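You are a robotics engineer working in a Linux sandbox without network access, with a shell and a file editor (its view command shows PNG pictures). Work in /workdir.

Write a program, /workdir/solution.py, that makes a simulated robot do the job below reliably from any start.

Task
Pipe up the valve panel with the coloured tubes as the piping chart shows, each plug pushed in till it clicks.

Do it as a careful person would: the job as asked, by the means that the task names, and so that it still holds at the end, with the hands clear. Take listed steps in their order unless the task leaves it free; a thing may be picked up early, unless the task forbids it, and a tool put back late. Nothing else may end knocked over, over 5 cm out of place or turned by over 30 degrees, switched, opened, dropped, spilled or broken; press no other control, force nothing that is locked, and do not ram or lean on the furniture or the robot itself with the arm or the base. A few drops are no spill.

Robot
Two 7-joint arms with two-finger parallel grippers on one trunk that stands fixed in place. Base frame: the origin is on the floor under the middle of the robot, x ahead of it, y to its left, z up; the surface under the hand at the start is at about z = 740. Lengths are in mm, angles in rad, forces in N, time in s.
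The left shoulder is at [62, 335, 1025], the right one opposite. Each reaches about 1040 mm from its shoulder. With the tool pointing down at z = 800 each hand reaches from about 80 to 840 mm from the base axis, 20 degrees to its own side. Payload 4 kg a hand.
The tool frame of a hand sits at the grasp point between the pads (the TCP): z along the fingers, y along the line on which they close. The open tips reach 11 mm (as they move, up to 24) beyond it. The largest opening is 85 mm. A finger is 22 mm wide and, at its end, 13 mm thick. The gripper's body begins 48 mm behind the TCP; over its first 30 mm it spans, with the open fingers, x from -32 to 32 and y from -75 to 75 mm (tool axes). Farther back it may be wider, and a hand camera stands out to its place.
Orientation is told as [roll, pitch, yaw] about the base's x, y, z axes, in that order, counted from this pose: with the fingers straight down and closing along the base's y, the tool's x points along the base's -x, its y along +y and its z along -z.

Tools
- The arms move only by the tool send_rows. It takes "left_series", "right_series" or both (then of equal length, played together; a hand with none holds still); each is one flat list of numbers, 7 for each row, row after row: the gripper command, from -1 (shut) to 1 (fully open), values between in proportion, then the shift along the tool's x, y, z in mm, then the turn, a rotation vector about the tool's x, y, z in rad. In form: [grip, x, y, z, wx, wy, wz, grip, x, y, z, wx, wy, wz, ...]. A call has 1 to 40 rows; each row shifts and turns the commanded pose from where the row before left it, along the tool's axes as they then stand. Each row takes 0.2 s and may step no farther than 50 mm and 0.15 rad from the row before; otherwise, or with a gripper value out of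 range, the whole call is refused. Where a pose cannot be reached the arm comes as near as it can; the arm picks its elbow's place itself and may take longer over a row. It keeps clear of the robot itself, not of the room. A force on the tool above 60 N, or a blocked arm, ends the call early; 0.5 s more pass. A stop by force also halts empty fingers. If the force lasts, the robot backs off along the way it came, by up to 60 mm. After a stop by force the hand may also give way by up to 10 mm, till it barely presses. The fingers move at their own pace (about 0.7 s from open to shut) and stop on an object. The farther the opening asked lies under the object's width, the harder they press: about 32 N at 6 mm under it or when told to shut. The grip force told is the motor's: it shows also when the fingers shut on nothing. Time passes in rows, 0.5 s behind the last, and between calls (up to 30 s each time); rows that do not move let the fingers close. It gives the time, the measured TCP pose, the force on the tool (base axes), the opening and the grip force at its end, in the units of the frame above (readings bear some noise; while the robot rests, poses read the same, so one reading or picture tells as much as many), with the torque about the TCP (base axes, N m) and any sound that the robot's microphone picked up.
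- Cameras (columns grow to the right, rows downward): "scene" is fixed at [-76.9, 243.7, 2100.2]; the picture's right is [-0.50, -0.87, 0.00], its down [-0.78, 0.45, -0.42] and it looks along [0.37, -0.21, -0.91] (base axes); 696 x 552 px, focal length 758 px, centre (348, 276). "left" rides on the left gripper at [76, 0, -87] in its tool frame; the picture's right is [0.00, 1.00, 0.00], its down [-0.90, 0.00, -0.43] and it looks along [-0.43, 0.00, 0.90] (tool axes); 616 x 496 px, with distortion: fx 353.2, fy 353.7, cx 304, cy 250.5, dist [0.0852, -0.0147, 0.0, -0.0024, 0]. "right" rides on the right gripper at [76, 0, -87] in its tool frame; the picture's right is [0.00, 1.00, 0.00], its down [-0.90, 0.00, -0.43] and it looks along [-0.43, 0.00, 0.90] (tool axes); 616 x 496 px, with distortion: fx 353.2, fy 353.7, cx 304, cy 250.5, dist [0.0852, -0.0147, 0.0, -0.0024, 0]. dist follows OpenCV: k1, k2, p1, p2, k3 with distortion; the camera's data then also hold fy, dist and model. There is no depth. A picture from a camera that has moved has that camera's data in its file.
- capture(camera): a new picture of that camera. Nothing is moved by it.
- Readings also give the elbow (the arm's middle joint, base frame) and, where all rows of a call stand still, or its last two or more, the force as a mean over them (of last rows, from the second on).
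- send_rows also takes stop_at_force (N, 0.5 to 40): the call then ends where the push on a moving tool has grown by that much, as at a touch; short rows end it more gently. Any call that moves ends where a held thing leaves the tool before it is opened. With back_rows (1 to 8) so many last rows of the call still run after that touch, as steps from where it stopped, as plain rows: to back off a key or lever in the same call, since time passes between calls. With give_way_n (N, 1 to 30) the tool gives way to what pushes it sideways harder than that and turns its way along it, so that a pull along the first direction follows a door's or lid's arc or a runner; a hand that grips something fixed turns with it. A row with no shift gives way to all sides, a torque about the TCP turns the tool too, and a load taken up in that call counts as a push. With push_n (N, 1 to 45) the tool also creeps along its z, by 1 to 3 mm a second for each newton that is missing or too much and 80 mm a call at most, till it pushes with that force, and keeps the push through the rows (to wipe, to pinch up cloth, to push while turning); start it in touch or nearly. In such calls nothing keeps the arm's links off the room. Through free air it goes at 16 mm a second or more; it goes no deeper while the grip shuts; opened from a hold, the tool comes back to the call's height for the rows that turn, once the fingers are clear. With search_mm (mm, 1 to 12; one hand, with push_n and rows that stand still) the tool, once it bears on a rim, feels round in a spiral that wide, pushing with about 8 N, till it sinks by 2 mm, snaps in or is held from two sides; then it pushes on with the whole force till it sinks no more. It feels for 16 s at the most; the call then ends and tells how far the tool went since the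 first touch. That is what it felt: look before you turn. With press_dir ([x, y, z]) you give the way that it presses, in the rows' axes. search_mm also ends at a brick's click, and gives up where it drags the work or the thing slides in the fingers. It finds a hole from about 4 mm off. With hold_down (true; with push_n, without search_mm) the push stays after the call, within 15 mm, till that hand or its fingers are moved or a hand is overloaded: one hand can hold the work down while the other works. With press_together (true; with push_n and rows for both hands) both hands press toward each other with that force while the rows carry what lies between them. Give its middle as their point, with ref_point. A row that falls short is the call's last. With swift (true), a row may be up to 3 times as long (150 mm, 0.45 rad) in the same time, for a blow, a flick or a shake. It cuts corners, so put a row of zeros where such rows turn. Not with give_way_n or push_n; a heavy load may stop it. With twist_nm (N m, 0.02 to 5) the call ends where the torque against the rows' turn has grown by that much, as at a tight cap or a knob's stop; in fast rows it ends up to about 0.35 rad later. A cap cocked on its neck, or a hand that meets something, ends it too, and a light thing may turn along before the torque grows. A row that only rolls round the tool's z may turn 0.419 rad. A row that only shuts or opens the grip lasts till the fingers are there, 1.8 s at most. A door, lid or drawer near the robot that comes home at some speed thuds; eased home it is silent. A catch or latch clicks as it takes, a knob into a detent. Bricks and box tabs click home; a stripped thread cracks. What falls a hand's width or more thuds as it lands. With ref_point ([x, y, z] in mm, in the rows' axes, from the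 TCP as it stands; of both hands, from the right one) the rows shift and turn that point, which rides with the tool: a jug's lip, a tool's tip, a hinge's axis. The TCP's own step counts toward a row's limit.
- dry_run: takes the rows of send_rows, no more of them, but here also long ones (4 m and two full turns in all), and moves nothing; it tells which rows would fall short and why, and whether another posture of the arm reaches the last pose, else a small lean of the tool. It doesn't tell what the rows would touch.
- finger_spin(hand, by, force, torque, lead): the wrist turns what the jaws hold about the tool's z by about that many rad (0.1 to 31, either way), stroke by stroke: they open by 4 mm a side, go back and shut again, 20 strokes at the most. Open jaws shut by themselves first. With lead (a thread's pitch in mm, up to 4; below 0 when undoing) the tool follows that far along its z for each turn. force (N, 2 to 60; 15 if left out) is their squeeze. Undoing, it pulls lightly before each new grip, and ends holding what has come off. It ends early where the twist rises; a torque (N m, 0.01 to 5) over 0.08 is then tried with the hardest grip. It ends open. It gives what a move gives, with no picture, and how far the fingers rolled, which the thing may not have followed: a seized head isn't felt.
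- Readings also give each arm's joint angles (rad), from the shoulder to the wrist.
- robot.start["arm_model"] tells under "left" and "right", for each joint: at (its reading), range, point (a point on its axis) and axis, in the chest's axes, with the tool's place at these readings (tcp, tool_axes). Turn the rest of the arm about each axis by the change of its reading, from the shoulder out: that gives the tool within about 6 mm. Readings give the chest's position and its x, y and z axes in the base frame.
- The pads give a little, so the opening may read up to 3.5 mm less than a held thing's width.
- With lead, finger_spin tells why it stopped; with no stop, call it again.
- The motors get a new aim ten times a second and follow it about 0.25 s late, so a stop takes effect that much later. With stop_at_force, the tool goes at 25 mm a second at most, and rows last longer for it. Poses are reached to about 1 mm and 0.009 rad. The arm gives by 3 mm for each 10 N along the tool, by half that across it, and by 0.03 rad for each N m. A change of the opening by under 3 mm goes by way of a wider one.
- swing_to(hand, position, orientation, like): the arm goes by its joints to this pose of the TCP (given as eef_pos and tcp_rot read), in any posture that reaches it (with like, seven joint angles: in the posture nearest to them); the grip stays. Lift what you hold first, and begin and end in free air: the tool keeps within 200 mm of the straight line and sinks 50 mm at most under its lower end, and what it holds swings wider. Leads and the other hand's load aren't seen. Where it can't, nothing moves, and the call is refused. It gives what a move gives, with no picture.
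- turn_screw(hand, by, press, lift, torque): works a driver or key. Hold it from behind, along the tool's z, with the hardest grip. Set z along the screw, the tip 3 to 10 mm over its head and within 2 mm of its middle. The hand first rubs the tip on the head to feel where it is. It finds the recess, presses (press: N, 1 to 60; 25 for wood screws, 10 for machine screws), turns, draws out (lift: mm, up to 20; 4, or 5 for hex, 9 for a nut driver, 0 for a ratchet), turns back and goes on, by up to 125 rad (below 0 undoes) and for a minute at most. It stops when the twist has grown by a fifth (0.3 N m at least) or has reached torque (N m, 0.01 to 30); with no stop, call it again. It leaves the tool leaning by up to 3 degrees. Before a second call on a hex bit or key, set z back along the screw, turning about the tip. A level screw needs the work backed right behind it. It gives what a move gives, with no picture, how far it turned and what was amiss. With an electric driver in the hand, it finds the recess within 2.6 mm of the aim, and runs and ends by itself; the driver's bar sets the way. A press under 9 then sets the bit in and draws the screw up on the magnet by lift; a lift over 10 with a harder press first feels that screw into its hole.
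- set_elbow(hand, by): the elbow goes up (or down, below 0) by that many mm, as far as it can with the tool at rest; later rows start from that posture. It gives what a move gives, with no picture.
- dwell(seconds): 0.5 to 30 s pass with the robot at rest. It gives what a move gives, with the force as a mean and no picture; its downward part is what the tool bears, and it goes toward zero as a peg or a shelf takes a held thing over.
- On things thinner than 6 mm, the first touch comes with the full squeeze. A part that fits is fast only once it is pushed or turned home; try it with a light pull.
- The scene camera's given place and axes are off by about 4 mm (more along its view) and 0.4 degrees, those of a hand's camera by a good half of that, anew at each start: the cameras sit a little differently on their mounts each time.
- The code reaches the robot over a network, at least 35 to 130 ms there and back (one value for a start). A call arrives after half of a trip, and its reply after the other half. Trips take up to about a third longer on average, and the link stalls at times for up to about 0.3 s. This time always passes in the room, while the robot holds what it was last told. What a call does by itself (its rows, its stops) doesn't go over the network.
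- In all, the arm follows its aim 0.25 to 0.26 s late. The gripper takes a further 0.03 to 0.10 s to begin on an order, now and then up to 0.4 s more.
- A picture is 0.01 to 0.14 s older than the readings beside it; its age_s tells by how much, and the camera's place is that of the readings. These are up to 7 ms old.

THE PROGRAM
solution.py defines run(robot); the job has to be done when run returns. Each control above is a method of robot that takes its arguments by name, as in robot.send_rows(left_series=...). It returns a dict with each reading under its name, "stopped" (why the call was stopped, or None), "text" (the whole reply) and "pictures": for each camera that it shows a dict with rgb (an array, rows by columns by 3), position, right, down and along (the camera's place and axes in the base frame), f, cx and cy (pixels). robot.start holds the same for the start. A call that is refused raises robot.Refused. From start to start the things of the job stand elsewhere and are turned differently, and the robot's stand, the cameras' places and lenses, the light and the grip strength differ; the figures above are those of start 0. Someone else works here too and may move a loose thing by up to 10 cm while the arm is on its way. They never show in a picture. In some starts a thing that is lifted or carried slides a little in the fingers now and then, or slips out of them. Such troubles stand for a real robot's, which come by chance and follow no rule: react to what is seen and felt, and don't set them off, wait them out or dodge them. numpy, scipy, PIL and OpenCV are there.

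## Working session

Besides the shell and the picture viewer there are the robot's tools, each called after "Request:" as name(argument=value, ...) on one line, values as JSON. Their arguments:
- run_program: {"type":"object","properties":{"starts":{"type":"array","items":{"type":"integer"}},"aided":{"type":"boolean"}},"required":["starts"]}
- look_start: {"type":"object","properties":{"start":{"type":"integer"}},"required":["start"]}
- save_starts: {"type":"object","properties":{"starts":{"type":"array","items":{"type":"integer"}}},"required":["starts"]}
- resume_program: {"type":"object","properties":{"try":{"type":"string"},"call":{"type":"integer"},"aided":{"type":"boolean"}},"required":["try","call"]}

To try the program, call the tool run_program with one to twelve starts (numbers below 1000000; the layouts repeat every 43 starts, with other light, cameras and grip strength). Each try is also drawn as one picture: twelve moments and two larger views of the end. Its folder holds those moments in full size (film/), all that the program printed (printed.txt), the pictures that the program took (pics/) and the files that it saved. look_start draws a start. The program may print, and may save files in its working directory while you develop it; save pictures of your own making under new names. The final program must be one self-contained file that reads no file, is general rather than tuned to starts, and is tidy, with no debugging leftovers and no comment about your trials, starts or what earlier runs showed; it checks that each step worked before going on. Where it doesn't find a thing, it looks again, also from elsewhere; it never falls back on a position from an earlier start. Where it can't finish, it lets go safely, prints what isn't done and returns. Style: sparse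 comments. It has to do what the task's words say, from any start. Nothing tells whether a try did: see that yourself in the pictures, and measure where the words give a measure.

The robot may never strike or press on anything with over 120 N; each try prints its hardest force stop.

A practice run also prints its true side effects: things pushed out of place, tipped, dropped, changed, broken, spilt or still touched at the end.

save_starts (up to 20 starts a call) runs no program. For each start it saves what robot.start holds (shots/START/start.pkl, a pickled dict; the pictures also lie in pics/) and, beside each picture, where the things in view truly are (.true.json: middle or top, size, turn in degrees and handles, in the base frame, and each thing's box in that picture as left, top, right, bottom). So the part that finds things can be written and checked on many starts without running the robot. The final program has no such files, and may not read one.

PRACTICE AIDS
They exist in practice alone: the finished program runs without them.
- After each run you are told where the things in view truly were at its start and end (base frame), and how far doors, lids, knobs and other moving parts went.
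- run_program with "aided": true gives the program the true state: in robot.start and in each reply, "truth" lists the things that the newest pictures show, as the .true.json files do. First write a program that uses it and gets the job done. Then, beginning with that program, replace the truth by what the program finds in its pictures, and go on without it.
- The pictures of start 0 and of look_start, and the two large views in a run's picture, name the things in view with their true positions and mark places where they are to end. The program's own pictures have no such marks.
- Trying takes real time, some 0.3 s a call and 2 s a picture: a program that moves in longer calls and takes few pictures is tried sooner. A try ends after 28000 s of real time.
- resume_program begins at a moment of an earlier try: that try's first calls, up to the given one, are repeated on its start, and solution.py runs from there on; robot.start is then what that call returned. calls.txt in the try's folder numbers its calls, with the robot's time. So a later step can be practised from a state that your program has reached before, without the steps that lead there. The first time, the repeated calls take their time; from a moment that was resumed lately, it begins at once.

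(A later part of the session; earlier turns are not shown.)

View /workdir/v/a.png

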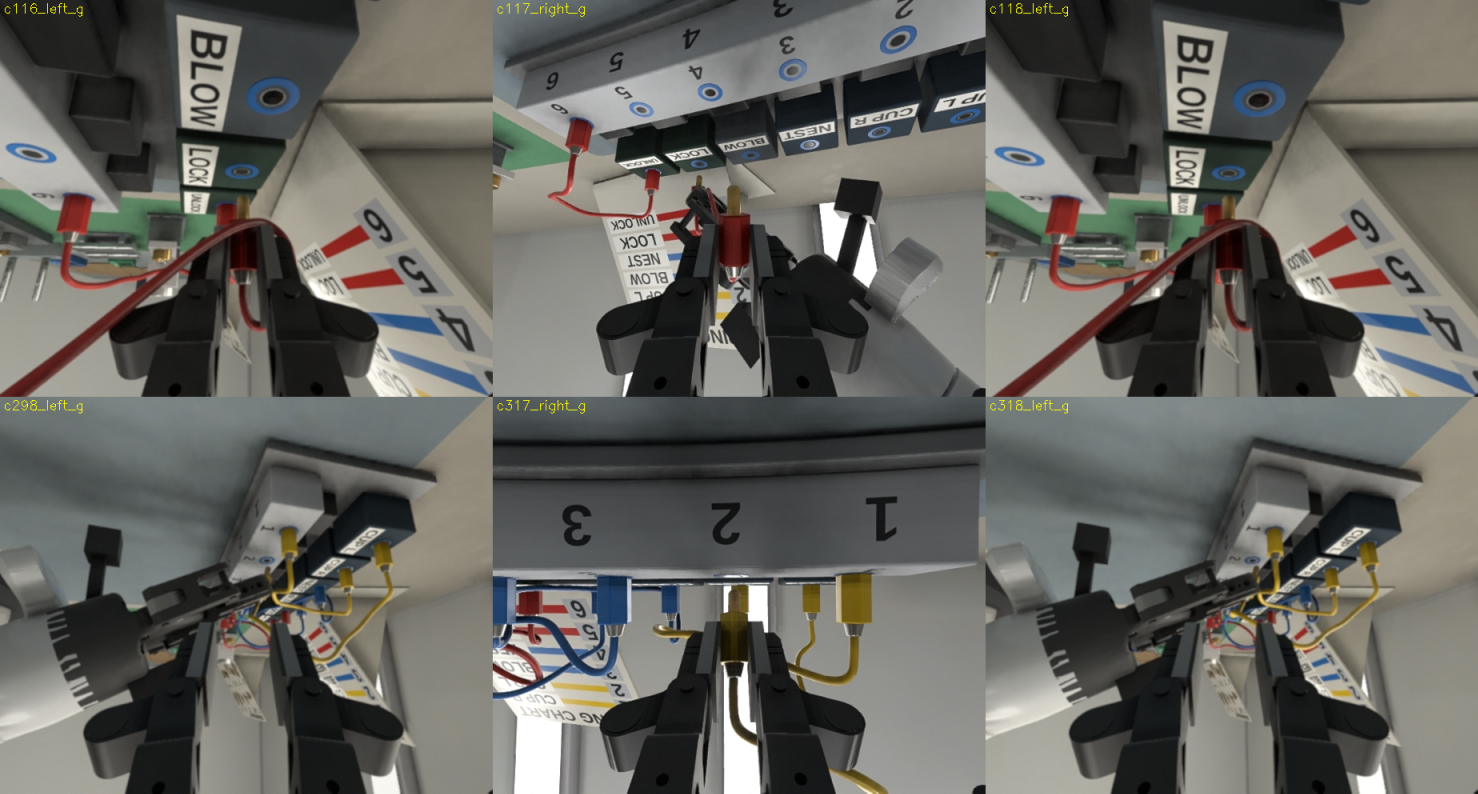

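```bash
cd /workdir; wc -l dev/*.py; cat build.sh final.py; cat dev/job.py
```

```text
  162 dev/core.py
   38 dev/dbg.py
   41 dev/e1.py
   26 dev/e2.py
   25 dev/inject.py
  732 dev/job.py
   31 dev/kink.py
   94 dev/panel.py
    6 dev/pin.py
   28 dev/pin2.py
   34 dev/pin3.py
  143 dev/plugs.py
   25 dev/sw.py
   13 dev/sw2.py
   60 dev/view.py
   46 dev/zone.py
 1504 total
cd /workdir; cat dev/core.py dev/dbg.py dev/view.py dev/panel.py dev/plugs.py dev/job.py > solution.py; python3 -m py_compile solution.py
import re
src=''.join(open(f'/workdir/dev/{n}.py').read() for n in ('core','view','panel','plugs','job'))
src='\n'.join(l for l in src.split('\n') if not l.endswith('#D'))
src=src.replace("def view(self, hand, tag=''):","def view(self, hand):")
src=re.sub(r"(\.view\((?:\w+|'left'|'right')), '\w'\)",r"\1)",src)
open('/workdir/solution.py','w').write(src)
compile(src,'solution.py','exec')
assert not re.search(r"\b(log|cap|truly)\(",src)


# Tool frame, in a slanted grip: the pin's direction, the way square to it toward the wrist, and the plug's middle.
PIN = np.array([np.sin(SLANT), 0.0, np.cos(SLANT)])
BEHIND = np.array([np.cos(SLANT), 0.0, -np.sin(SLANT)])
TABLE_GRIP = np.array([1.3, 0.0, 27.2])
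AIR_GRIP = np.array([4.8, 0.0, 25.4])
OPEN = 24.0
# The gripper's outline as (half width, half thickness, z), with the fingers at OPEN.
GRIPPER = ((26, 11, 24), (28, 12, -5), (45, 13, -28), (53, 15, -45), (67, 15, -70), (36, 34, -60), (40, 40, -130), (50, 50, -200))
PARK = {'left': (np.array([480.0, 330.0, 1080.0]), leaning(np.radians(-80), SLANT)),
        'right': (np.array([500.0, -420.0, 1080.0]), leaning(np.radians(-20), np.radians(25)))}
POSTURE = {'left': [-0.5, 0.4, 0, 1.8, -0.8, 1.3, -1.0], 'right': [0.3, 0.3, 0, 1.6, 0.3, 1.1, 1.9]}
# Where each hand views the panel from: (ahead, left, height), (yaw, tilt).
SURVEY = {'left': [((10, 20, 130), (-270, -35)), ((-10, 60, 170), (-180, -25)), ((30, 110, 150), (-80, 30))],
          'right': [((20, -30, 200), (-90, -15)), ((-10, -30, 130), (-170, -35)), ((20, 0, 230), (-10, 0)), ((-20, 0, 115), (-10, 35))]}
CHART = [('yellow', 1), ('yellow', 0), ('blue', 3), ('blue', 2), ('red', 4), ('red', 5)]
# How much farther a hand may lean to right its plug before its camera comes too low.
ASKEW = {'left': 0.2, 'right': 0.38}
LEFT_SHOULDER = np.array([62.0, 335.0])
ATTEMPTS = 8


class Setback(Exception):
    pass


def holding(middle, axes, grip):
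    """The tool pose at which a plug gripped at grip (tool frame) has its middle at middle."""
    return middle - axes @ grip, axes


def beside(middle, axes, behind, above=0, aside=0):
    """The tool pose that stops short of taking a hanging plug by these distances."""
    return holding(middle + axes @ (behind * BEHIND - above * PIN - [0, aside, 0]), axes, AIR_GRIP)


def raised(pose, height):
    return np.r_[pose[0][:2], max(pose[0][2], TABLE_Z + height)], pose[1]


def strain(middle, yaw):
    """How awkward a lying plug is for the left arm, with the wrist far out or in line with the forearm."""
    outward, pin = middle[:2] - LEFT_SHOULDER, heading(yaw)[:2]
    return max(0, np.linalg.norm(outward - 280 * pin) - 600) / 400 + 0.1 * (unit(outward) @ pin > 0.95)


def finger_mask(pose, middle):
    """A test for rays that meet a finger of the hand at pose before they get to middle."""
    def hidden(eye, rays):
        origin, d = (eye - pose[0]) @ pose[1], rays @ pose[1] + 1e-9
        hit = np.zeros(len(rays), bool)
        for side in (-1, 1):
            a, b = (([-11.5, 6.5 * side, -60] - origin) / d, ([11.5, 22 * side, 24.5] - origin) / d)
            enter, leave = np.minimum(a, b).max(1), np.maximum(a, b).min(1)
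            hit |= (enter < leave) & (enter < rays @ (middle - eye) + 3)
        return hit
    return hidden


class Job:
    def __init__(self, robot):
        self.robot = robot
        self.arms = Arms(robot)
        self.mount = {hand: np.zeros(6) for hand in OTHER}
        self.white = {hand: np.ones(3) for hand in OTHER}
        self.grip = {}
        self.pin = {}
        self.attempted = []
        self.plugs = np.full((2, 6), None)

    def view(self, hand, tag=''):
        return View(cap(self.arms, hand, tag, mount=self.mount[hand], white=self.white[hand], ports=getattr(self, 'ports', None), grip=dict(self.grip))['pictures'][hand], self.mount[hand], self.white[hand])  #D
        return View(self.robot.capture(camera=hand)['pictures'][hand], self.mount[hand], self.white[hand])

    def spot(self, ahead, left, height):
        """A point measured from the middle of the front row of ports, at the table."""
        middle = self.ports[0].mean(0)
        return np.r_[middle[:2], TABLE_Z + height] + ahead * heading(self.yaw) + left * heading(self.yaw + np.pi / 2)

    def located(self, points):
        """The inverse of spot: ahead, left and height of the points."""
        return ((points - self.spot(0, 0, 0)) @ rotation(UP * self.yaw)).T

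    def facing(self, yaw, tilt=45):
        return leaning(self.yaw + np.radians(yaw), np.radians(tilt))

    def holds(self, hand):
        return hand in self.grip and 10.5 < self.arms.opening(hand) < 17

    def check_grips(self):
        for hand in self.grip:
            if not self.holds(hand):
                raise Setback(f'the {hand} hand has no plug')

    def move(self, step=36.0, **paths):
        arrived = self.arms.move(step, **paths)
        self.check_grips()
        if not arrived:
            raise Setback('a move did not get there')

    def travel(self, hand, goal, ways=(), step=36.0):
        """Go to goal by the first way that is in reach, else by the joints; either way the wrist ends unflipped."""
        arms = self.arms
        for way in [*ways, []]:
            if arms.can_reach(**{hand: way + [goal]}):
                arms.move(step, **{hand: way + [goal]})
                break
        if not arms.is_at(hand, *goal) or arms.state[hand + '_joint angles'][5] < 0:
            log('SWING t%.0f' % arms.state['clock'], hand, arms.state[hand + '_joint angles'])  #D
            arms.move(step, **{hand: [raised(arms.pose(hand), 320)]})
            arms.swing(hand, *goal, POSTURE[hand])
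        return arms.is_at(hand, *goal)

    def take(self, hand, grip):
        self.arms.set_gap(hand, 0)
        self.grip[hand], self.pin[hand] = grip, PIN
        self.check_grips()

    def let_go(self, hand, back=45):
        self.grip.pop(hand, None)
        self.arms.set_gap(hand, max(OPEN, self.arms.gap[hand]))
        p, axes = self.arms.pose(hand)
        self.arms.move(18, **{hand: [(p - back * axes[:, 2], axes)]})

    def carrying(self, hand, middle, axes):
        """The pose near axes at which the hand's plug stands upright at middle."""
        return holding(middle, aligned(axes, self.pin[hand], -UP), self.grip[hand])

    def park(self, hand):
        p, axes = self.arms.pose(hand)
        outward = np.array([0, np.copysign(150, PARK[hand][0][1]), 0])
        ways = [[raised((p, axes), 290)], [raised((p, axes), 180), raised((p + outward, axes), 200), raised((p + outward, axes), 290)]]
        if self.travel(hand, PARK[hand], ways) and abs(self.arms.state[hand + '_joint angles'][2]) > 0.75:
            # The shoulder winds up over many moves.
            self.arms.swing(hand, *PARK[hand], POSTURE[hand])
            log('SWING unwind', hand, self.arms.state[hand + '_joint angles'])  #D

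    def unfold(self):
        arms = self.arms
        arms.gap = dict.fromkeys(OTHER, OPEN)
        arms.move(**{hand: [raised(arms.pose(hand), 360)] for hand in OTHER})
        for hand in ('right', 'left'):
            p, axes = PARK[hand]
            if not any(arms.swing(hand, p + shift, axes, POSTURE[hand]) for shift in ([0, 0, 0], [50, 0, 50], [-40, 0, 80])):
                raise Setback(f'the {hand} arm cannot get into its working posture')

    def look(self, hand, p, axes):
        """A list with the view from this pose, empty if the hand cannot get there."""
        if not self.travel(hand, (p, axes), [[raised(self.arms.pose(hand), 250)]]):
            return []
        self.arms.rest()
        return [self.view(hand, 's')]

    def search_panel(self, views):
        """Add views from above until the panel is found in them, and take that as its place."""
        for x, y, yaw, tilt in ((560, 50, -90, 0), (510, 0, -180, -20), (510, 130, -180, -20), (510, -130, -180, -20), (600, 0, -180, -20)):
            views += self.look('left', np.array([x, y, 1080.0]), leaning(*np.radians([yaw, tilt])))
            panel = find_panel(views, self.plugs.ravel()) if len(views) > 1 else None
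            if panel is not None:
                return self.place_panel(panel)
        raise Setback('the valve panel is not in sight')

    def place_panel(self, panel):
        self.panel, self.ports, self.yaw = panel, port_grid(*panel), panel[2]

    def follow_panel(self):
        """Make sure that the panel still stands where it did, else find it anew."""
        views = self.look('left', self.spot(-20, 0, 340), self.facing(-180, -20))
        seen = [any(find_ring(view, port, 6) is not None for view in views) for port in self.ports[np.equal(self.plugs, None)]]
        log('FOLLOW', sum(seen), len(seen), self.plugs.ravel().tolist())  #D
        if np.mean(seen) < 0.5:
            self.search_panel(views)
            views += self.look('left', self.spot(-10, 60, 220), self.facing(-180, -25))
            self.place_panel(fit_panel({'left': views, 'right': []}, self.panel, self.plugs.ravel(), self.mount)[0])
            log('SOUND MOVED', self.panel)  #D

    def survey(self):
        """Find the panel and measure it, together with both cameras' mounts, from several sides."""
        views = {hand: [] for hand in OTHER}
        self.search_panel(views['left'])
        for hand, poses in SURVEY.items():
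            for spot, lean in poses:
                if self.arms.move(**{hand: [(self.spot(*spot), self.facing(*lean))]}):
                    self.arms.rest()
                    views[hand].append(self.view(hand, 's'))
            self.park(hand)
            if not views[hand]:
                raise Setback(f'the {hand} hand cannot view the panel')
        panel, self.mount = fit_panel(views, self.panel, self.plugs.ravel(), self.mount)
        self.place_panel(panel)
        self.white = {hand: white_of(views[hand], self.ports) for hand in OTHER}
        log('panel', panel, self.mount['left'] * [1, 1, 1, 57, 57, 57], self.mount['right'] * [1, 1, 1, 57, 57, 57], [len(v) for v in views.values()])  #D

    def meets_panel(self, pose, narrower=0.0):
        hull = np.array([[s * thick, t * (wide - narrower), z] for wide, thick, z in GRIPPER for s in (-1, 1) for t in (-1, 1)])
        ahead, left, height = self.located(pose[0] + hull @ pose[1].T)
        piped = left < (2.5 - min(np.flatnonzero(self.plugs[0]), default=99)) * PORT_PITCH + 45
        plate = (abs(left) < 190) & (ahead > -42) & (height < 12)
        block = (abs(left) < 174) & (ahead > -33) & (height < 49)
        return np.any(plate | block | (piped & (ahead > -14) & (height < 125)))

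    def scan_table(self, sideways):
        views = [view for left in sideways for view in self.look('left', self.spot(-148, left, 350), self.facing(-180, 0))]
        return self.map_table(views)

    def map_table(self, views):
        if not views:
            raise Setback('the table cannot be viewed')
        x, y, _ = self.spot(0, 0, 0)
        return TableMap(views, x - 350, x + 150, y - 450, y + 450)

    def pinned_side(self):
        """The side (1 for the left, -1 for the right) on which a tube runs in under a corner of the panel, else 0."""
        def lies(table, colour, ahead, left):
            spots = np.array([self.spot(a, b, 0) for a in ahead for b in left])
            return table.at(table.layers[colour], spots, np.zeros(len(spots)), [0], [0]).max() > 0.4

        front = self.scan_table([0])
        for side in (1, -1):
            for colour in COLOURS:
                if lies(front, colour, [-38, -36], side * np.arange(60, 184)) and not lies(front, colour, range(-50, -30), [side * 183]):
                    end = self.map_table(self.look('left', self.spot(-20, 150 * side, 300), self.facing(-180, -20)))
                    if lies(end, colour, range(-35, 40), side * np.arange(204, 212)):
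                        return side
        return 0

    def shift_panel(self, side, back):
        """Lift one end of the panel by its front block, jog it back by so much and set it down again."""
        arms, hand = self.arms, 'left' if side > 0 else 'right'
        block = self.spot(-7, 150 * side, 54), self.facing(-90, 0)
        self.park('left')
        arms.gap[hand] = 62
        if arms.move(**{hand: [raised(block, 200), raised(block, 90)]}) and arms.move(10, **{hand: [block]}):
            arms.set_gap(hand, 0)
            for _ in range(10):
                if arms.pose(hand)[0][2] < block[0][2] + 25 and arms.force(hand)[2] > -30:
                    arms.nudge(hand, 5 * UP, rows=3, rest=2)
            cap(arms, hand, 'x')  #D
            for _ in range(round(abs(back) / 8)):
                arms.nudge(hand, np.copysign(9, back) * heading(self.yaw), rows=3, rest=2)
            log('SOUND JOG', back, arms.force(hand), self.located(arms.pose(hand)[0]), arms.opening(hand), arms.state[hand + '_wrist_torque'])  #D
            cap(arms, hand, 'x')  #D
            for _ in range(25):
                if arms.force(hand)[2] < -3:
                    arms.nudge(hand, -3 * UP, rest=3)
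            log('SOUND LOWER', arms.force(hand), self.located(arms.pose(hand)[0]))  #D
            arms.set_gap(hand, 62)
        if not any(arms.move(20, **{hand: [raised(arms.pose(hand), 200)]}) for _ in range(3)):
            raise Setback('the hand does not come clear of the panel')
        arms.gap[hand] = OPEN
        self.park(hand)
        self.survey()

    def free_tube(self):
        """If a tube is caught under the panel, work that end backward until the tube lies clear."""
        side = self.pinned_side()
        home = self.spot(0, 150 * side, 0)
        for goal in (32, 48, 0, 32, 48):
            if not side or (goal == 0 and not self.pinned_side()):
                break
            self.shift_panel(side, goal + self.located(home)[0])

    def slant_pose(self, middle, yaw):
        return holding(np.r_[middle[:2], LYING_Z], leaning(yaw + np.pi, -SLANT), TABLE_GRIP)

    def slant_cost(self, table, middle, yaw):
        """How badly the fingers would land beside a lying plug."""
        if self.meets_panel(self.slant_pose(middle, yaw)):
            return np.inf
        across = np.arange(10.5, 26, 1.5)
        return (table.cover('anything', middle, yaw, np.arange(-17, -4, 1.5), across)
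                + 2 * table.cover('plugs', middle, yaw, np.arange(-25, 5, 2), across))

    def tried(self, point):
        return sum(np.linalg.norm(point - p) < 15 for p in self.attempted)

    def look_closely(self, hand, poses, point, yaw):
        """Hover short of some poses on the table and map what lies around point; None if they are out of reach."""
< truncated lines 307-484 >
... spin = rotation(UP * np.radians(turn))
            pose = place + spin @ (p - middle), spin @ axes
            if not turn or (-175 < yaw + turn < -45 and self.arms.can_reach(left=[pose])):
                options.append((min(self.best_grasp(place, spin @ axis, usual)[0], 9) + 0.4 * (turn != 0) + abs(turn) / 500, pose))
                log('TURN tilt', round(np.degrees(np.arccos(-axis[2]))), 'az', round(np.degrees(np.arctan2(axis[1], axis[0]) - self.yaw)), 'yaw', round(yaw), turn, round(options[-1][0], 1))  #D
        return min(options, key=lambda option: option[0])[1] if options else (place + p - middle, axes)

    def hold_out(self, pose):
        p, axes = self.arms.pose('left')
        top = raised((self.spot(-150, 0.4 * (p - self.spot(0, 0, 0))[1], 0), axes), 330)[0]
        turn = max(lean_of(axes, 'left')[0], -np.pi)
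        if not self.travel('left', pose, [[(top, leaning(turn, lean))] for lean in (0, -0.3, 0.3) if p[2] < TABLE_Z + 280], 22):
            self.lay_down('left')
            raise Setback('the tube cannot be held out')
        self.check_grips()

    def hand_over(self, colour, attempt):
        """The left hand lets the tube's free end hang, and the right hand takes that plug in the air."""
        arms = self.arms
        yaw, usual = -80 - 10 * (attempt % 2), self.facing((0, -15, 10)[attempt % 3])
        place = np.maximum(self.spot(-110, 60, 105), [410, 50, 0]) + [0, 25 * (attempt % 2), 0]
        over = holding(place + 195 * UP - 50 * heading(self.yaw + np.radians(yaw)), self.facing(yaw, 33), self.grip['left'])
        self.hold_out(over)
        arms.gap['right'] = 85
        self.move(right=[beside(place, usual, 90, 55, 15)])
        arms.rest(1)
        middle, axis = (self.find_hanging(colour, [self.view(hand, 'h') for hand in OTHER], place, (70, 70))
                        or self.settled_plug(colour, place, (100, 100))[:2])
        for _ in range(3):
            pose = self.presenting(middle, axis, place, usual)
            if np.linalg.norm(middle - place) < 35 and angle_between(pose[1], arms.pose('left')[1]) < 0.1:
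                break
            self.move(12, left=[pose])
            middle, axis, _ = self.settled_plug(colour, place, (50, 50))
        # A view from aside and one from the front together show which way the plug leans.
        self.move(right=[beside(middle, usual, 50, 48, 60)])
        middle, axis, views = self.settled_plug(colour, middle, (45, 20))
        axes = usual if axis[2] < -np.cos(0.12) else self.best_grasp(middle, axis, usual)[1]
        arms.gap['right'] = 44
        self.move(right=[beside(middle, axes, 50, 15)])
        arms.rest()
        middle, axis = (self.find_hanging(colour, views + [self.view('right', 'f')], middle, (12, 12))
                        or self.settled_plug(colour, middle, (40, 20))[:2])
        log('GRASP tilt', round(np.degrees(np.arccos(-axis[2]))), 'twist', round(np.degrees(angle_between(usual, axes))), 'off', round(np.degrees(np.arccos(min(1, axes @ PIN @ axis)))))  #D
        if axes @ PIN @ axis < np.cos(0.12) and arms.can_reach(right=[beside(middle, aligned(axes, PIN, axis), 0)]):
            axes = aligned(axes, PIN, axis)
        self.move(15, right=[beside(middle, axes, 40), beside(middle, axes, 0)])
        self.take('right', AIR_GRIP)
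        if max(angle_between(usual, axes), angle_between(over[1], arms.pose('left')[1])) > 0.5:
            self.move(25, left=[over], right=[beside(place, usual, 0, 30)])

    def lay_down(self, hand):
        """Lay the hand's tube on the table in front of the panel."""
        def stroke(side, axes):
            return [(np.maximum(self.spot(-130, left * side, height), [400, -400, 0]), axes) for left, height in ((-60, 270), (130, 60))]

        start, end = stroke(1, self.facing(-90, 10)) if hand == 'left' else stroke(-1, self.facing(-60, 10))
        if not (self.travel(hand, start, step=20) and self.arms.move(20, **{hand: [end]})):
            axes = self.arms.pose(hand)[1]
            side = np.sign(axes[1] @ PIN)
            if not self.arms.move(20, **{hand: stroke(side, axes)}):
                self.arms.move(20, **{hand: stroke(-side, axes)})
        self.let_go(hand)
        self.park(hand)

    def port_yaw(self, hand, port):
        if hand == 'left':
            return -80
        return np.clip(np.degrees(np.arctan2(port[1] + 335, port[0] - 62)) - 45, -20, 0)

    def watch_pose(self, hand, port):
        """Where a hand's camera sees the other hand's pin over this port from the side."""
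        yaw, side = (-75, -25) if hand == 'left' else (self.port_yaw(hand, port), 40)
        axes = self.facing(yaw)
        return holding(port + 105 * UP - 138 * heading(self.yaw + np.radians(yaw)) + side * axes[:, 1], axes, AIR_GRIP)

    def centre(self, view, port):
        """Shift the view so that the port's ring (giving 2), or else its neighbours' (1), appear where they should."""
        for certainty, ports in ((2, [port]), (1, self.ports[np.linalg.norm(self.ports - port, axis=2) < 120])):
            shifts = [ring - p for p in ports for ring in [find_ring(view, p)] if ring is not None]
            if shifts:
                self.shifts.append(np.median(shifts, 0)[:2].round(1).tolist() + [len(ports)])  #D
                view.eye = view.eye - np.median(shifts, 0)
                return certainty
        return 0

    def gauge(self, hand, colour, port, before):
        """Measure the plug in the hand against the port's ring with both cameras."""
        self.arms.rest()
        self.check_grips()
        p, axes = self.arms.pose(hand)
        grip, pin = self.grip[hand], self.pin[hand]
        self.shifts = []  #D
        views = [self.view(camera, 'g') for camera in (hand, OTHER[hand])]
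        if sum(self.centre(view, port) for view in views) < 2:
            self.fumbled = hand
            raise Setback('the port is not where it was')
        middle, axis = p + axes @ grip, axes @ pin
        hidden = finger_mask((p, axes), middle)
        sights = [PlugSight(views[0], colour, middle, axis, 10, hidden, weights=(0.3, 0.3)),
                  PlugSight(views[1], colour, middle, axis, 10, hidden, before, weights=(1, 2))]

        def place(x):
            return middle + x[:3], axes @ rotation([0, x[3], 0]) @ pin

        found, lean, misfit = fit_plug(sights, lambda x: place(np.r_[x, 0]), np.full(3, 1.7))
        turned = min((fit_plug(sights, place, np.array([1.7, 1.7, 1.7, 0.15]), [0, 0, 0, turn]) for turn in (-0.3, 0.3)), key=lambda fit: fit[2])
        free = np.arctan2(*(turned[1] @ axes)[::2]) - SLANT  #D
        if turned[2] < 0.8 * misfit:
            found, lean, _ = turned
        self.grip[hand], self.pin[hand] = (found - p) @ axes, lean @ axes
        log('gauge tip', found + PIN_TIP * lean - port, 'grip', self.grip[hand], 'turn', round(np.degrees(free)), self.shifts, np.array([s.match(found, lean) for s in sights]).ravel(), truly(self.arms, found))  #D
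        if not -0.65 < np.arctan2(*self.pin[hand][::2]) - SLANT < ASKEW[hand]:
            self.fumbled = hand
            raise Setback('the plug sits askew in the hand')
        return np.linalg.norm((found + PIN_TIP * lean - port)[:2]) + 25 * np.linalg.norm(axis - lean)

    def depth(self, hand, port):
        p, axes = self.arms.pose(hand)
        return port[2] + PIN_TIP - (p + axes @ self.grip[hand])[2]

    def press(self, hand, port):
        """Push down step by step, yielding sideways, until the plug clicks or will go no farther."""
        arms = self.arms
        snaps = arms.heard('snap')
        clicked = False
        for _ in range(16):
            force = arms.force(hand)
            log('   tip', [0, 0, -round(float(self.depth(hand, port)), 1)])  #D
            if clicked or force[2] > 19 or (force[2] > 9 and self.depth(hand, port) < 4):
                break
            arms.nudge(hand, np.r_[0.5 * force[:2], -2.5], rest=3)
            self.check_grips()
            clicked = arms.heard('snap') > snaps
        if clicked:
            arms.nudge(hand, np.r_[0.5 * force[:2], -2.0], rest=3)
        log('INSERT', hand, ['snap'] if clicked else [])  #D
        arms.nudge(hand, 0.7 * arms.force(hand), rest=2)
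        return clicked

    def insert(self, hand, colour, port, before):
        arms = self.arms
        axes = self.facing(self.port_yaw(hand, port))
        ahead = heading(lean_of(axes, hand)[0])
        for probe in (0, 0, 3, -3, 6, -6):
            self.move(20, **{hand: [self.carrying(hand, port + (PIN_TIP + 13) * UP, axes)]})
            for _ in range(3):
                error = self.gauge(hand, colour, port, before)
                self.move(**{hand: [self.carrying(hand, port + (PIN_TIP + 9) * UP, axes)]})
                if error < 2:
                    break
            arms.nudge(hand, probe * ahead - 9 * UP, rows=3, rest=3)
            for regrip in range(3):
                if self.press(hand, port):
                    return self.let_go(hand)
                if regrip == 2 or self.depth(hand, port) < 5 or self.gauge(hand, colour, port, before) > 4 or self.depth(hand, port) < 6:
                    break
                # The fingertips have met the block before the click: grip higher.
                arms.set_gap(hand, 22)
                arms.nudge(hand, 4 * UP, rest=1)
                self.take(hand, self.grip[hand] + 4 * PIN)
            arms.nudge(hand, 25 * UP, rows=5)
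            self.check_grips()
        self.fumbled = hand
        raise Setback('the plug does not click in')

    def bring(self, front, rear):
        """With a plug in each hand, bring the left one over the rear port and the right one to watch."""
        left, right = self.facing(-80), self.facing(self.port_yaw('right', front))
        p, axes = self.arms.pose('right')
        high = np.r_[(p + axes @ self.grip['right'])[:2], TABLE_Z + 230]
        watch = self.watch_pose('right', rear)
        self.move(25, left=[self.carrying('left', high + rear - front, left)],
                  right=[self.carrying('right', high - 25 * heading(self.yaw), right)])
        self.move(25, left=[self.carrying('left', rear + 184 * UP, left)], right=[raised(watch, 250)])
        self.move(25, left=[self.carrying('left', rear + 80 * UP, left)], right=[watch])

    def unplug(self, port):
        pose = holding(port + 7.5 * UP, self.facing(-80), TABLE_GRIP)
        outside = pose[0] - 50 * pose[1][:, 2], pose[1]
        self.arms.gap['left'] = 30
        self.move(left=[raised(outside, 290), outside])
        self.move(12, left=[pose])
        self.seated = False
        self.take('left', TABLE_GRIP)
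        pops = self.arms.heard('pop')
        self.arms.nudge('left', 30 * UP, rows=8)
        self.seated = not self.holds('left') and self.arms.heard('pop') == pops
        self.check_grips()
        self.move(20, left=[raised(self.arms.pose('left'), 330)])

    def regroup(self, front, give_up):
        """After a setback: free the hands that have no good hold and get everything up into clear air."""
        arms = self.arms
        if self.seated and self.holds('right') and (self.fumbled or give_up):
            arms.move(20, right=[raised(arms.pose('right'), 125)])
            arms.move(20, right=[self.carrying('right', front - 70 * heading(self.yaw) - 10 * UP, arms.pose('right')[1])])
            self.let_go('right')
        if all(map(self.holds, OTHER)):
            arms.move(25, **{hand: [raised(arms.pose(hand), 300)] for hand in OTHER})
            self.let_go(self.fumbled or 'right', 70)
        self.fumbled = None
        empty = [hand for hand in OTHER if not self.holds(hand)]
        for hand in empty:
            self.let_go(hand)
        for hand in empty:
            self.park(hand)
        for hand in filter(self.holds, OTHER):
            arms.move(20, **{hand: [raised(arms.pose(hand), 130 if self.seated else 320)]})
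            if give_up or (hand == 'right' and not self.seated):
                self.lay_down(hand)

    def plug_rear(self, colour, front, rear, attempt):
        if 'left' not in self.grip:
            self.pick(colour)
        self.hand_over(colour, attempt)
        self.bring(front, rear)
        self.arms.rest()
        self.insert('left', colour, rear, self.view('right', 'b'))
        self.seated = True
        p, axes = self.arms.pose('left')
        self.move(25, left=[(p - 60 * axes[:, 2], axes)])

    def plug_front(self, colour, front):
        self.move(25, right=[self.carrying('right', front + 90 * UP, self.facing(self.port_yaw('right', front)))])
        self.move(25, left=[self.watch_pose('left', front)])
        self.arms.rest()
        self.insert('right', colour, front, self.view('left', 'b'))
        p, axes = self.arms.pose('right')
        self.arms.move(right=[(p - 70 * axes[:, 2], axes)])
        self.view('right', 'd')  #D
        self.park('right')

    def connect(self, column):
        colour, valve = CHART[column]
        self.seated, self.fumbled, self.attempted = False, None, []
        for attempt in range(ATTEMPTS):
            try:
                self.plugs[1, valve] = colour if self.seated else None
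                if not self.grip:
                    self.follow_panel()
                front, rear = self.ports[0, column], self.ports[1, valve]
                if self.seated and 'right' not in self.grip:
                    self.unplug(rear)
                if not self.seated:
                    self.plug_rear(colour, front, rear, attempt)
                self.plug_front(colour, front)
                self.plugs[0, column] = self.plugs[1, valve] = colour
                return
            except (Setback, self.robot.Refused) as setback:
                log('SETBACK t%.0f' % self.arms.state['clock'], setback, [self.arms.opening(h) for h in OTHER])  #D
                cap(self.arms, 'scene', 'x')  #D
                print(f'{colour} tube, attempt {attempt + 1}: {setback}')
                self.regroup(self.ports[0, column], attempt % 4 == 3)
                if attempt >= 3 and self.arms.state['clock'] > 1500: raise Setback('debug time limit')  #D
        self.plugs[1, valve] = colour if self.seated else None


def run(robot):
    job = Job(robot)
    try:
        job.unfold()
        job.survey()
        job.free_tube()
        for column in sorted(range(6), key=lambda k: -CHART[k][1]):
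            log('=== TUBE', column + 1, CHART[column][0], 't%.0f' % job.arms.state['clock'])  #D
            job.connect(column)
        job.park('left')
        job.arms.move(right=[(job.spot(-90, 0, 220), job.facing(0, 20))])  #D
        job.view('right', 'e')  #D
    except (Setback, robot.Refused) as setback:
        print(f'stopped: {setback}')
        for hand in list(job.grip):
            job.lay_down(hand)
    missing = [str(column + 1) for column in range(6) if not job.plugs[0, column]]
    print(f'not done: the tubes of ports {", ".join(missing)}' if missing else 'all six tubes have clicked in at both ends')
```

```bash
cd /workdir; sed -n 296,490p dev/job.py
```

```text
            height = self.arms.pose(hand)[0][2] - p[2]
            log('touch', height)  #D
            if height < 3:
                break
        if height > 7:
            raise Setback('the fingers came down on something')
        self.arms.nudge(hand, UP)

    def pick_plug(self, colour, middle, yaw):
        """Grip a lying plug at a slant, leaning back over its tube; False if it is out of reach."""
        self.arms.gap['left'] = OPEN
        table = self.look_closely('left', [self.slant_pose(middle, yaw)], middle, yaw)
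        if table is None:
            return False
        near = [(m, y) for m, y, _ in table.plugs(colour) if np.linalg.norm(m - middle) < 20 and abs(wrap(y - yaw)) < 0.5]
        if not near:
            raise Setback('the plug is no longer where it lay')
        middle, yaw = min(near, key=lambda plug: np.linalg.norm(plug[0] - middle))
        sight = PlugSight(table.views[0], colour, middle, heading(yaw), 5)
        middle, axis, _ = fit_plug([sight], lambda x: (middle + [x[0], x[1], 0], heading(yaw + x[2])), np.array([2, 2, 0.05]))
        yaw = np.arctan2(axis[1], axis[0])
        log('close', middle, np.degrees(yaw), np.array(sight.match(middle, axis)), 'cost', self.slant_cost(table, middle, yaw), truly(self.arms, middle))  #D
        if self.meets_panel(self.slant_pose(middle, yaw), 3):
            raise Setback('the plug lies too near the panel')
        self.descend('left', self.slant_pose(middle, yaw))
        self.take('left', TABLE_GRIP)
        # Straight up at first, so that any tube lying across this one slides off.
        p, axes = self.arms.pose('left')
        path = [(p + 60 * UP, axes), (p + 170 * UP - 45 * axis, axes)]
        self.move(14, left=path if self.arms.can_reach(left=path) else path[:1])
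        return True

    def pinches(self, table, colour, course=None):
        """Places to pinch a lying tube, best first, each as (point, yaw toward the near plug or along course, tool pose)."""
        plugs = table.plugs(colour)
        options = []
        for point, yaw in table.strands(colour):
            behind = [(np.linalg.norm(m - point), pin) for m, pin, _ in plugs if (m - point) @ heading(pin) > 0.9 * np.linalg.norm(m - point)]
            distance, toward = min(behind, default=(130, np.copysign(np.pi / 2, point[1] + 150)))
            yaw += np.pi * (np.cos(yaw - (toward if course is None else course)) < 0)
            cost = (table.cover('anything', point, yaw, np.arange(-16, 10, 2), np.arange(5, 22, 1.5))
                    + abs(min(distance, 130) - 40) / 1500 + max(0, -150 - point[1]) / 3000 + 0.03 * self.tried(point))
            for tilt, roll in ((0.5, 0), (0.25, 0), (0.25, 0.2)):
                axes = rotation(heading(yaw) * -roll * np.sign(np.sin(yaw - self.yaw))) @ leaning(yaw + np.pi, -tilt)
                pose = holding(np.r_[point[:2], TABLE_Z + 0.5 + 7 * roll], axes, [-11, 0, 23.5])
                if not self.meets_panel(pose, 5):
                    options.append((cost + roll / 10, point, yaw, pose))
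                    break
        return [option[1:] for option in sorted(options, key=lambda option: option[0])]

    def clear_shift(self, table, point, yaw, pose):
        """The shift that takes the plug ahead of a pinch to a free place that suits the left hand."""
        def cost(shift):
            if any(self.meets_panel((pose[0] + part * shift, pose[1]), 5) for part in (0.3, 0.6, 1)):
                return np.inf
            middle = point + 40 * heading(yaw) + shift
            ahead, left, _ = self.located(middle)
            return (min(self.slant_cost(table, middle + 12 * heading(self.yaw), yaw), 1) + min(self.slant_cost(table, middle, yaw), 1)
                    + table.cover('anything', middle, yaw, np.arange(-45, 26, 3), np.arange(0, 30, 2)) + strain(middle, yaw)
                    + np.linalg.norm(shift) / 2000 + (max(0, -230 - ahead) + max(0, abs(left) - 220)) / 200)

        return min((a * heading(yaw) + b * heading(yaw + np.pi / 2) for a in range(-20, 241, 20) for b in range(-120, 121, 10)), key=cost)

    def drag_clear(self, hand, colour, point, yaw, pose, shift):
        """Pinch a tube behind its plug and set that end down elsewhere; False if it is out of reach."""
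        arms = self.arms
        arms.gap[hand] = 14
        close = self.look_closely(hand, [pose, (pose[0] + shift, pose[1])], point, yaw)
        if close is None:
            return False
        near = [pinch for pinch in self.pinches(close, colour, yaw) if np.linalg.norm(pinch[0] - point) < 12 and np.cos(pinch[1] - yaw) > 0.85]
        if not near:
            raise Setback('the tube is no longer where it lay')
        self.descend(hand, near[0][2])
        arms.set_gap(hand, 0)
        log('pinch', hand, point, arms.opening(hand), 'shift', shift)  #D
        p, axes = arms.pose(hand)
        arms.move(12, **{hand: [(p + 25 * UP + 0.1 * shift, axes), (p + 25 * UP + shift, axes), (p + 4 * UP + shift, axes)]})
        arms.set_gap(hand, 14)
        p, axes = arms.pose(hand)
        self.move(25, **{hand: [(p + 50 * UP, axes), (p + 170 * UP - 45 * heading(yaw), axes)]})
        return True

    def make_room(self, colour, table):
        """Drag a tube whose plugs are hemmed in or out of the left hand's reach into the open."""
        options = self.pinches(table, colour)
        while options:
            drag = colour, *options[0], self.clear_shift(table, *options[0])
            if self.drag_clear('left', *drag):
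                return
            self.park('left')
            if self.drag_clear('right', *drag):
                return self.park('right')
            options = [option for option in options if np.linalg.norm(option[0] - options[0][0]) > 20]

    def pick(self, colour):
        """Lift a tube of this colour by one of its plugs with the left hand."""
        sideways = [0]
        for limit in (0.05, 0.12, 0.15, 0.2, 0.4):
            table = self.scan_table(sideways)
            plugs = [(self.slant_cost(table, m, yaw) + 0.03 * self.tried(m), m, yaw) for m, yaw, _ in table.plugs(colour)]
            plugs.sort(key=lambda plug: plug[0] + 0.03 * table.burden(colour, *plug[1:]) + 0.15 * strain(*plug[1:]) - 0.005 * np.sin(plug[2]))
            log('plugs', *[[round(float(c), 2), round(float(table.burden(colour, m, yaw)), 1), *np.r_[m[:2], np.degrees(yaw)].round().astype(int).tolist()] for c, m, yaw in plugs])  #D
            if any(self.pick_plug(colour, m, yaw) for cost, m, yaw in plugs if cost < limit):
                return
            if len(sideways) > 1 and limit < 0.4:
                self.make_room(colour, table)
            sideways = [130, -130]
        raise Setback(f'no {colour} tube can be picked up')

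    def find_hanging(self, colour, views, around, span):
        """The middle and axis of the plug that hangs near around, or None."""
        volume = around + np.mgrid[-span[0]:span[0]:3, -span[0]:span[0]:3, -span[1]:span[1]:3].reshape(3, -1).T
        volume = volume[(volume[:, 2] > TABLE_Z + 30) & (self.located(volume)[0] < -25)]
        score = 1
        for view in views:
            size = 4 * view.focal[0] / np.linalg.norm(around - view.eye)
            score = score * view.sample(ndimage.gaussian_filter(view.likeness(colour), size), volume)
        blob = volume[score.argmax()]
        sights = [PlugSight(view, colour, blob, np.zeros(3), 21) for view in views]
        guesses = [-UP] + [rotation(heading(angle) * tilt) @ -UP for tilt in (0.6, 1.2) for angle in np.arange(8) * np.pi / 4]
        guesses.sort(key=lambda a: sum(np.sum(sight.misfit(blob + 3.5 * a, a, 1.5) ** 2) for sight in sights))
        fits = [fit_plug(sights, lambda x: (blob + 3.5 * lean + x[:3], unit(lean + x[3:])), np.repeat([5, 0.2], 3)) for lean in guesses[:3]]
        middle, axis, _ = min(fits, key=lambda fit: fit[2])
        body, pin = np.array([sight.match(middle, axis) for sight in sights]).T
        log('hanging', middle, 'tilt', round(np.degrees(np.arccos(-axis[2]))), body, pin, truly(self.arms, middle))  #D
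        unblocked = all(sight.paint.sum() < 0.5 * len(sight.paint) for sight in sights)
        return (middle, axis) if unblocked and body.mean() > 0.55 and (pin.max() > 0.3 or body.min() > 0.7) else None

    def settled_plug(self, colour, around, span):
        """Wait until the hanging plug has stopped swinging; its middle, its axis and the views of it."""
        last, misses = None, 0
        for _ in range(16):
            self.arms.rest(0.5 if last is None else 1.1)
            self.check_grips()
            views = [self.view(hand, 'h') for hand in OTHER]
            plug = self.find_hanging(colour, views, around, span)
            misses += plug is None
            if misses > 4:
                break
            if plug and last and np.linalg.norm(plug[0] - last[0]) < 2 and plug[1] @ last[1] > np.cos(0.15):
                return (*plug, views)
            last = plug
        raise Setback('no plug hangs still under the hand')

    def best_grasp(self, middle, axis, usual):
        """How far the right hand must turn from its usual axes to take a leaning plug, and those axes."""
        options = [rotation(axis * angle) @ aligned(usual, PIN, axis) for angle in np.radians(np.arange(-120, 121, 15))]
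        for axes in sorted(options, key=lambda axes: angle_between(usual, axes)):
            ahead, left, up = axes[:, 2] @ rotation(UP * self.yaw)
            path = [beside(middle, axes, 50, 15), beside(middle, axes, 0)]
            if (-0.86 < up < -0.4 and -1.1 < np.arctan2(left, ahead) < 0.8 and angle_between(usual, axes) < 2.1
                    and not self.meets_panel(path[1]) and self.arms.can_visit('right', path)):
                return angle_between(usual, axes), axes
        return np.inf, usual

    def presenting(self, middle, axis, place, usual):
        """The left hand's pose at which its hanging plug is near place and leans a way that the right can take."""
        p, axes = self.arms.pose('left')
        yaw, options = np.degrees(lean_of(axes, 'left')[0] - self.yaw), []
        for turn in range(-125, 126, 25) if axis[2] > -np.cos(0.4) else ():
            spin = rotation(UP * np.radians(turn))
            pose = place + spin @ (p - middle), spin @ axes
            if not turn or (-175 < yaw + turn < -45 and self.arms.can_reach(left=[pose])):
                options.append((min(self.best_grasp(place, spin @ axis, usual)[0], 9) + 0.4 * (turn != 0) + abs(turn) / 500, pose))
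                log('TURN tilt', round(np.degrees(np.arccos(-axis[2]))), 'az', round(np.degrees(np.arctan2(axis[1], axis[0]) - self.yaw)), 'yaw', round(yaw), turn, round(options[-1][0], 1))  #D
        return min(options, key=lambda option: option[0])[1] if options else (place + p - middle, axes)

    def hold_out(self, pose):
        p, axes = self.arms.pose('left')
        top = raised((self.spot(-150, 0.4 * (p - self.spot(0, 0, 0))[1], 0), axes), 330)[0]
        turn = max(lean_of(axes, 'left')[0], -np.pi)
        if not self.travel('left', pose, [[(top, leaning(turn, lean))] for lean in (0, -0.3, 0.3) if p[2] < TABLE_Z + 280], 22):
            self.lay_down('left')
            raise Setback('the tube cannot be held out')
        self.check_grips()

    def hand_over(self, colour, attempt):
        """The left hand lets the tube's free end hang, and the right hand takes that plug in the air."""
        arms = self.arms
        yaw, usual = -80 - 10 * (attempt % 2), self.facing((0, -15, 10)[attempt % 3])
        place = np.maximum(self.spot(-110, 60, 105), [410, 50, 0]) + [0, 25 * (attempt % 2), 0]
        over = holding(place + 195 * UP - 50 * heading(self.yaw + np.radians(yaw)), self.facing(yaw, 33), self.grip['left'])
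        self.hold_out(over)
        arms.gap['right'] = 85
        self.move(right=[beside(place, usual, 90, 55, 15)])
        arms.rest(1)
        middle, axis = (self.find_hanging(colour, [self.view(hand, 'h') for hand in OTHER], place, (70, 70))
                        or self.settled_plug(colour, place, (100, 100))[:2])
        for _ in range(3):
            pose = self.presenting(middle, axis, place, usual)
            if np.linalg.norm(middle - place) < 35 and angle_between(pose[1], arms.pose('left')[1]) < 0.1:
                break
            self.move(12, left=[pose])
            middle, axis, _ = self.settled_plug(colour, place, (50, 50))
```

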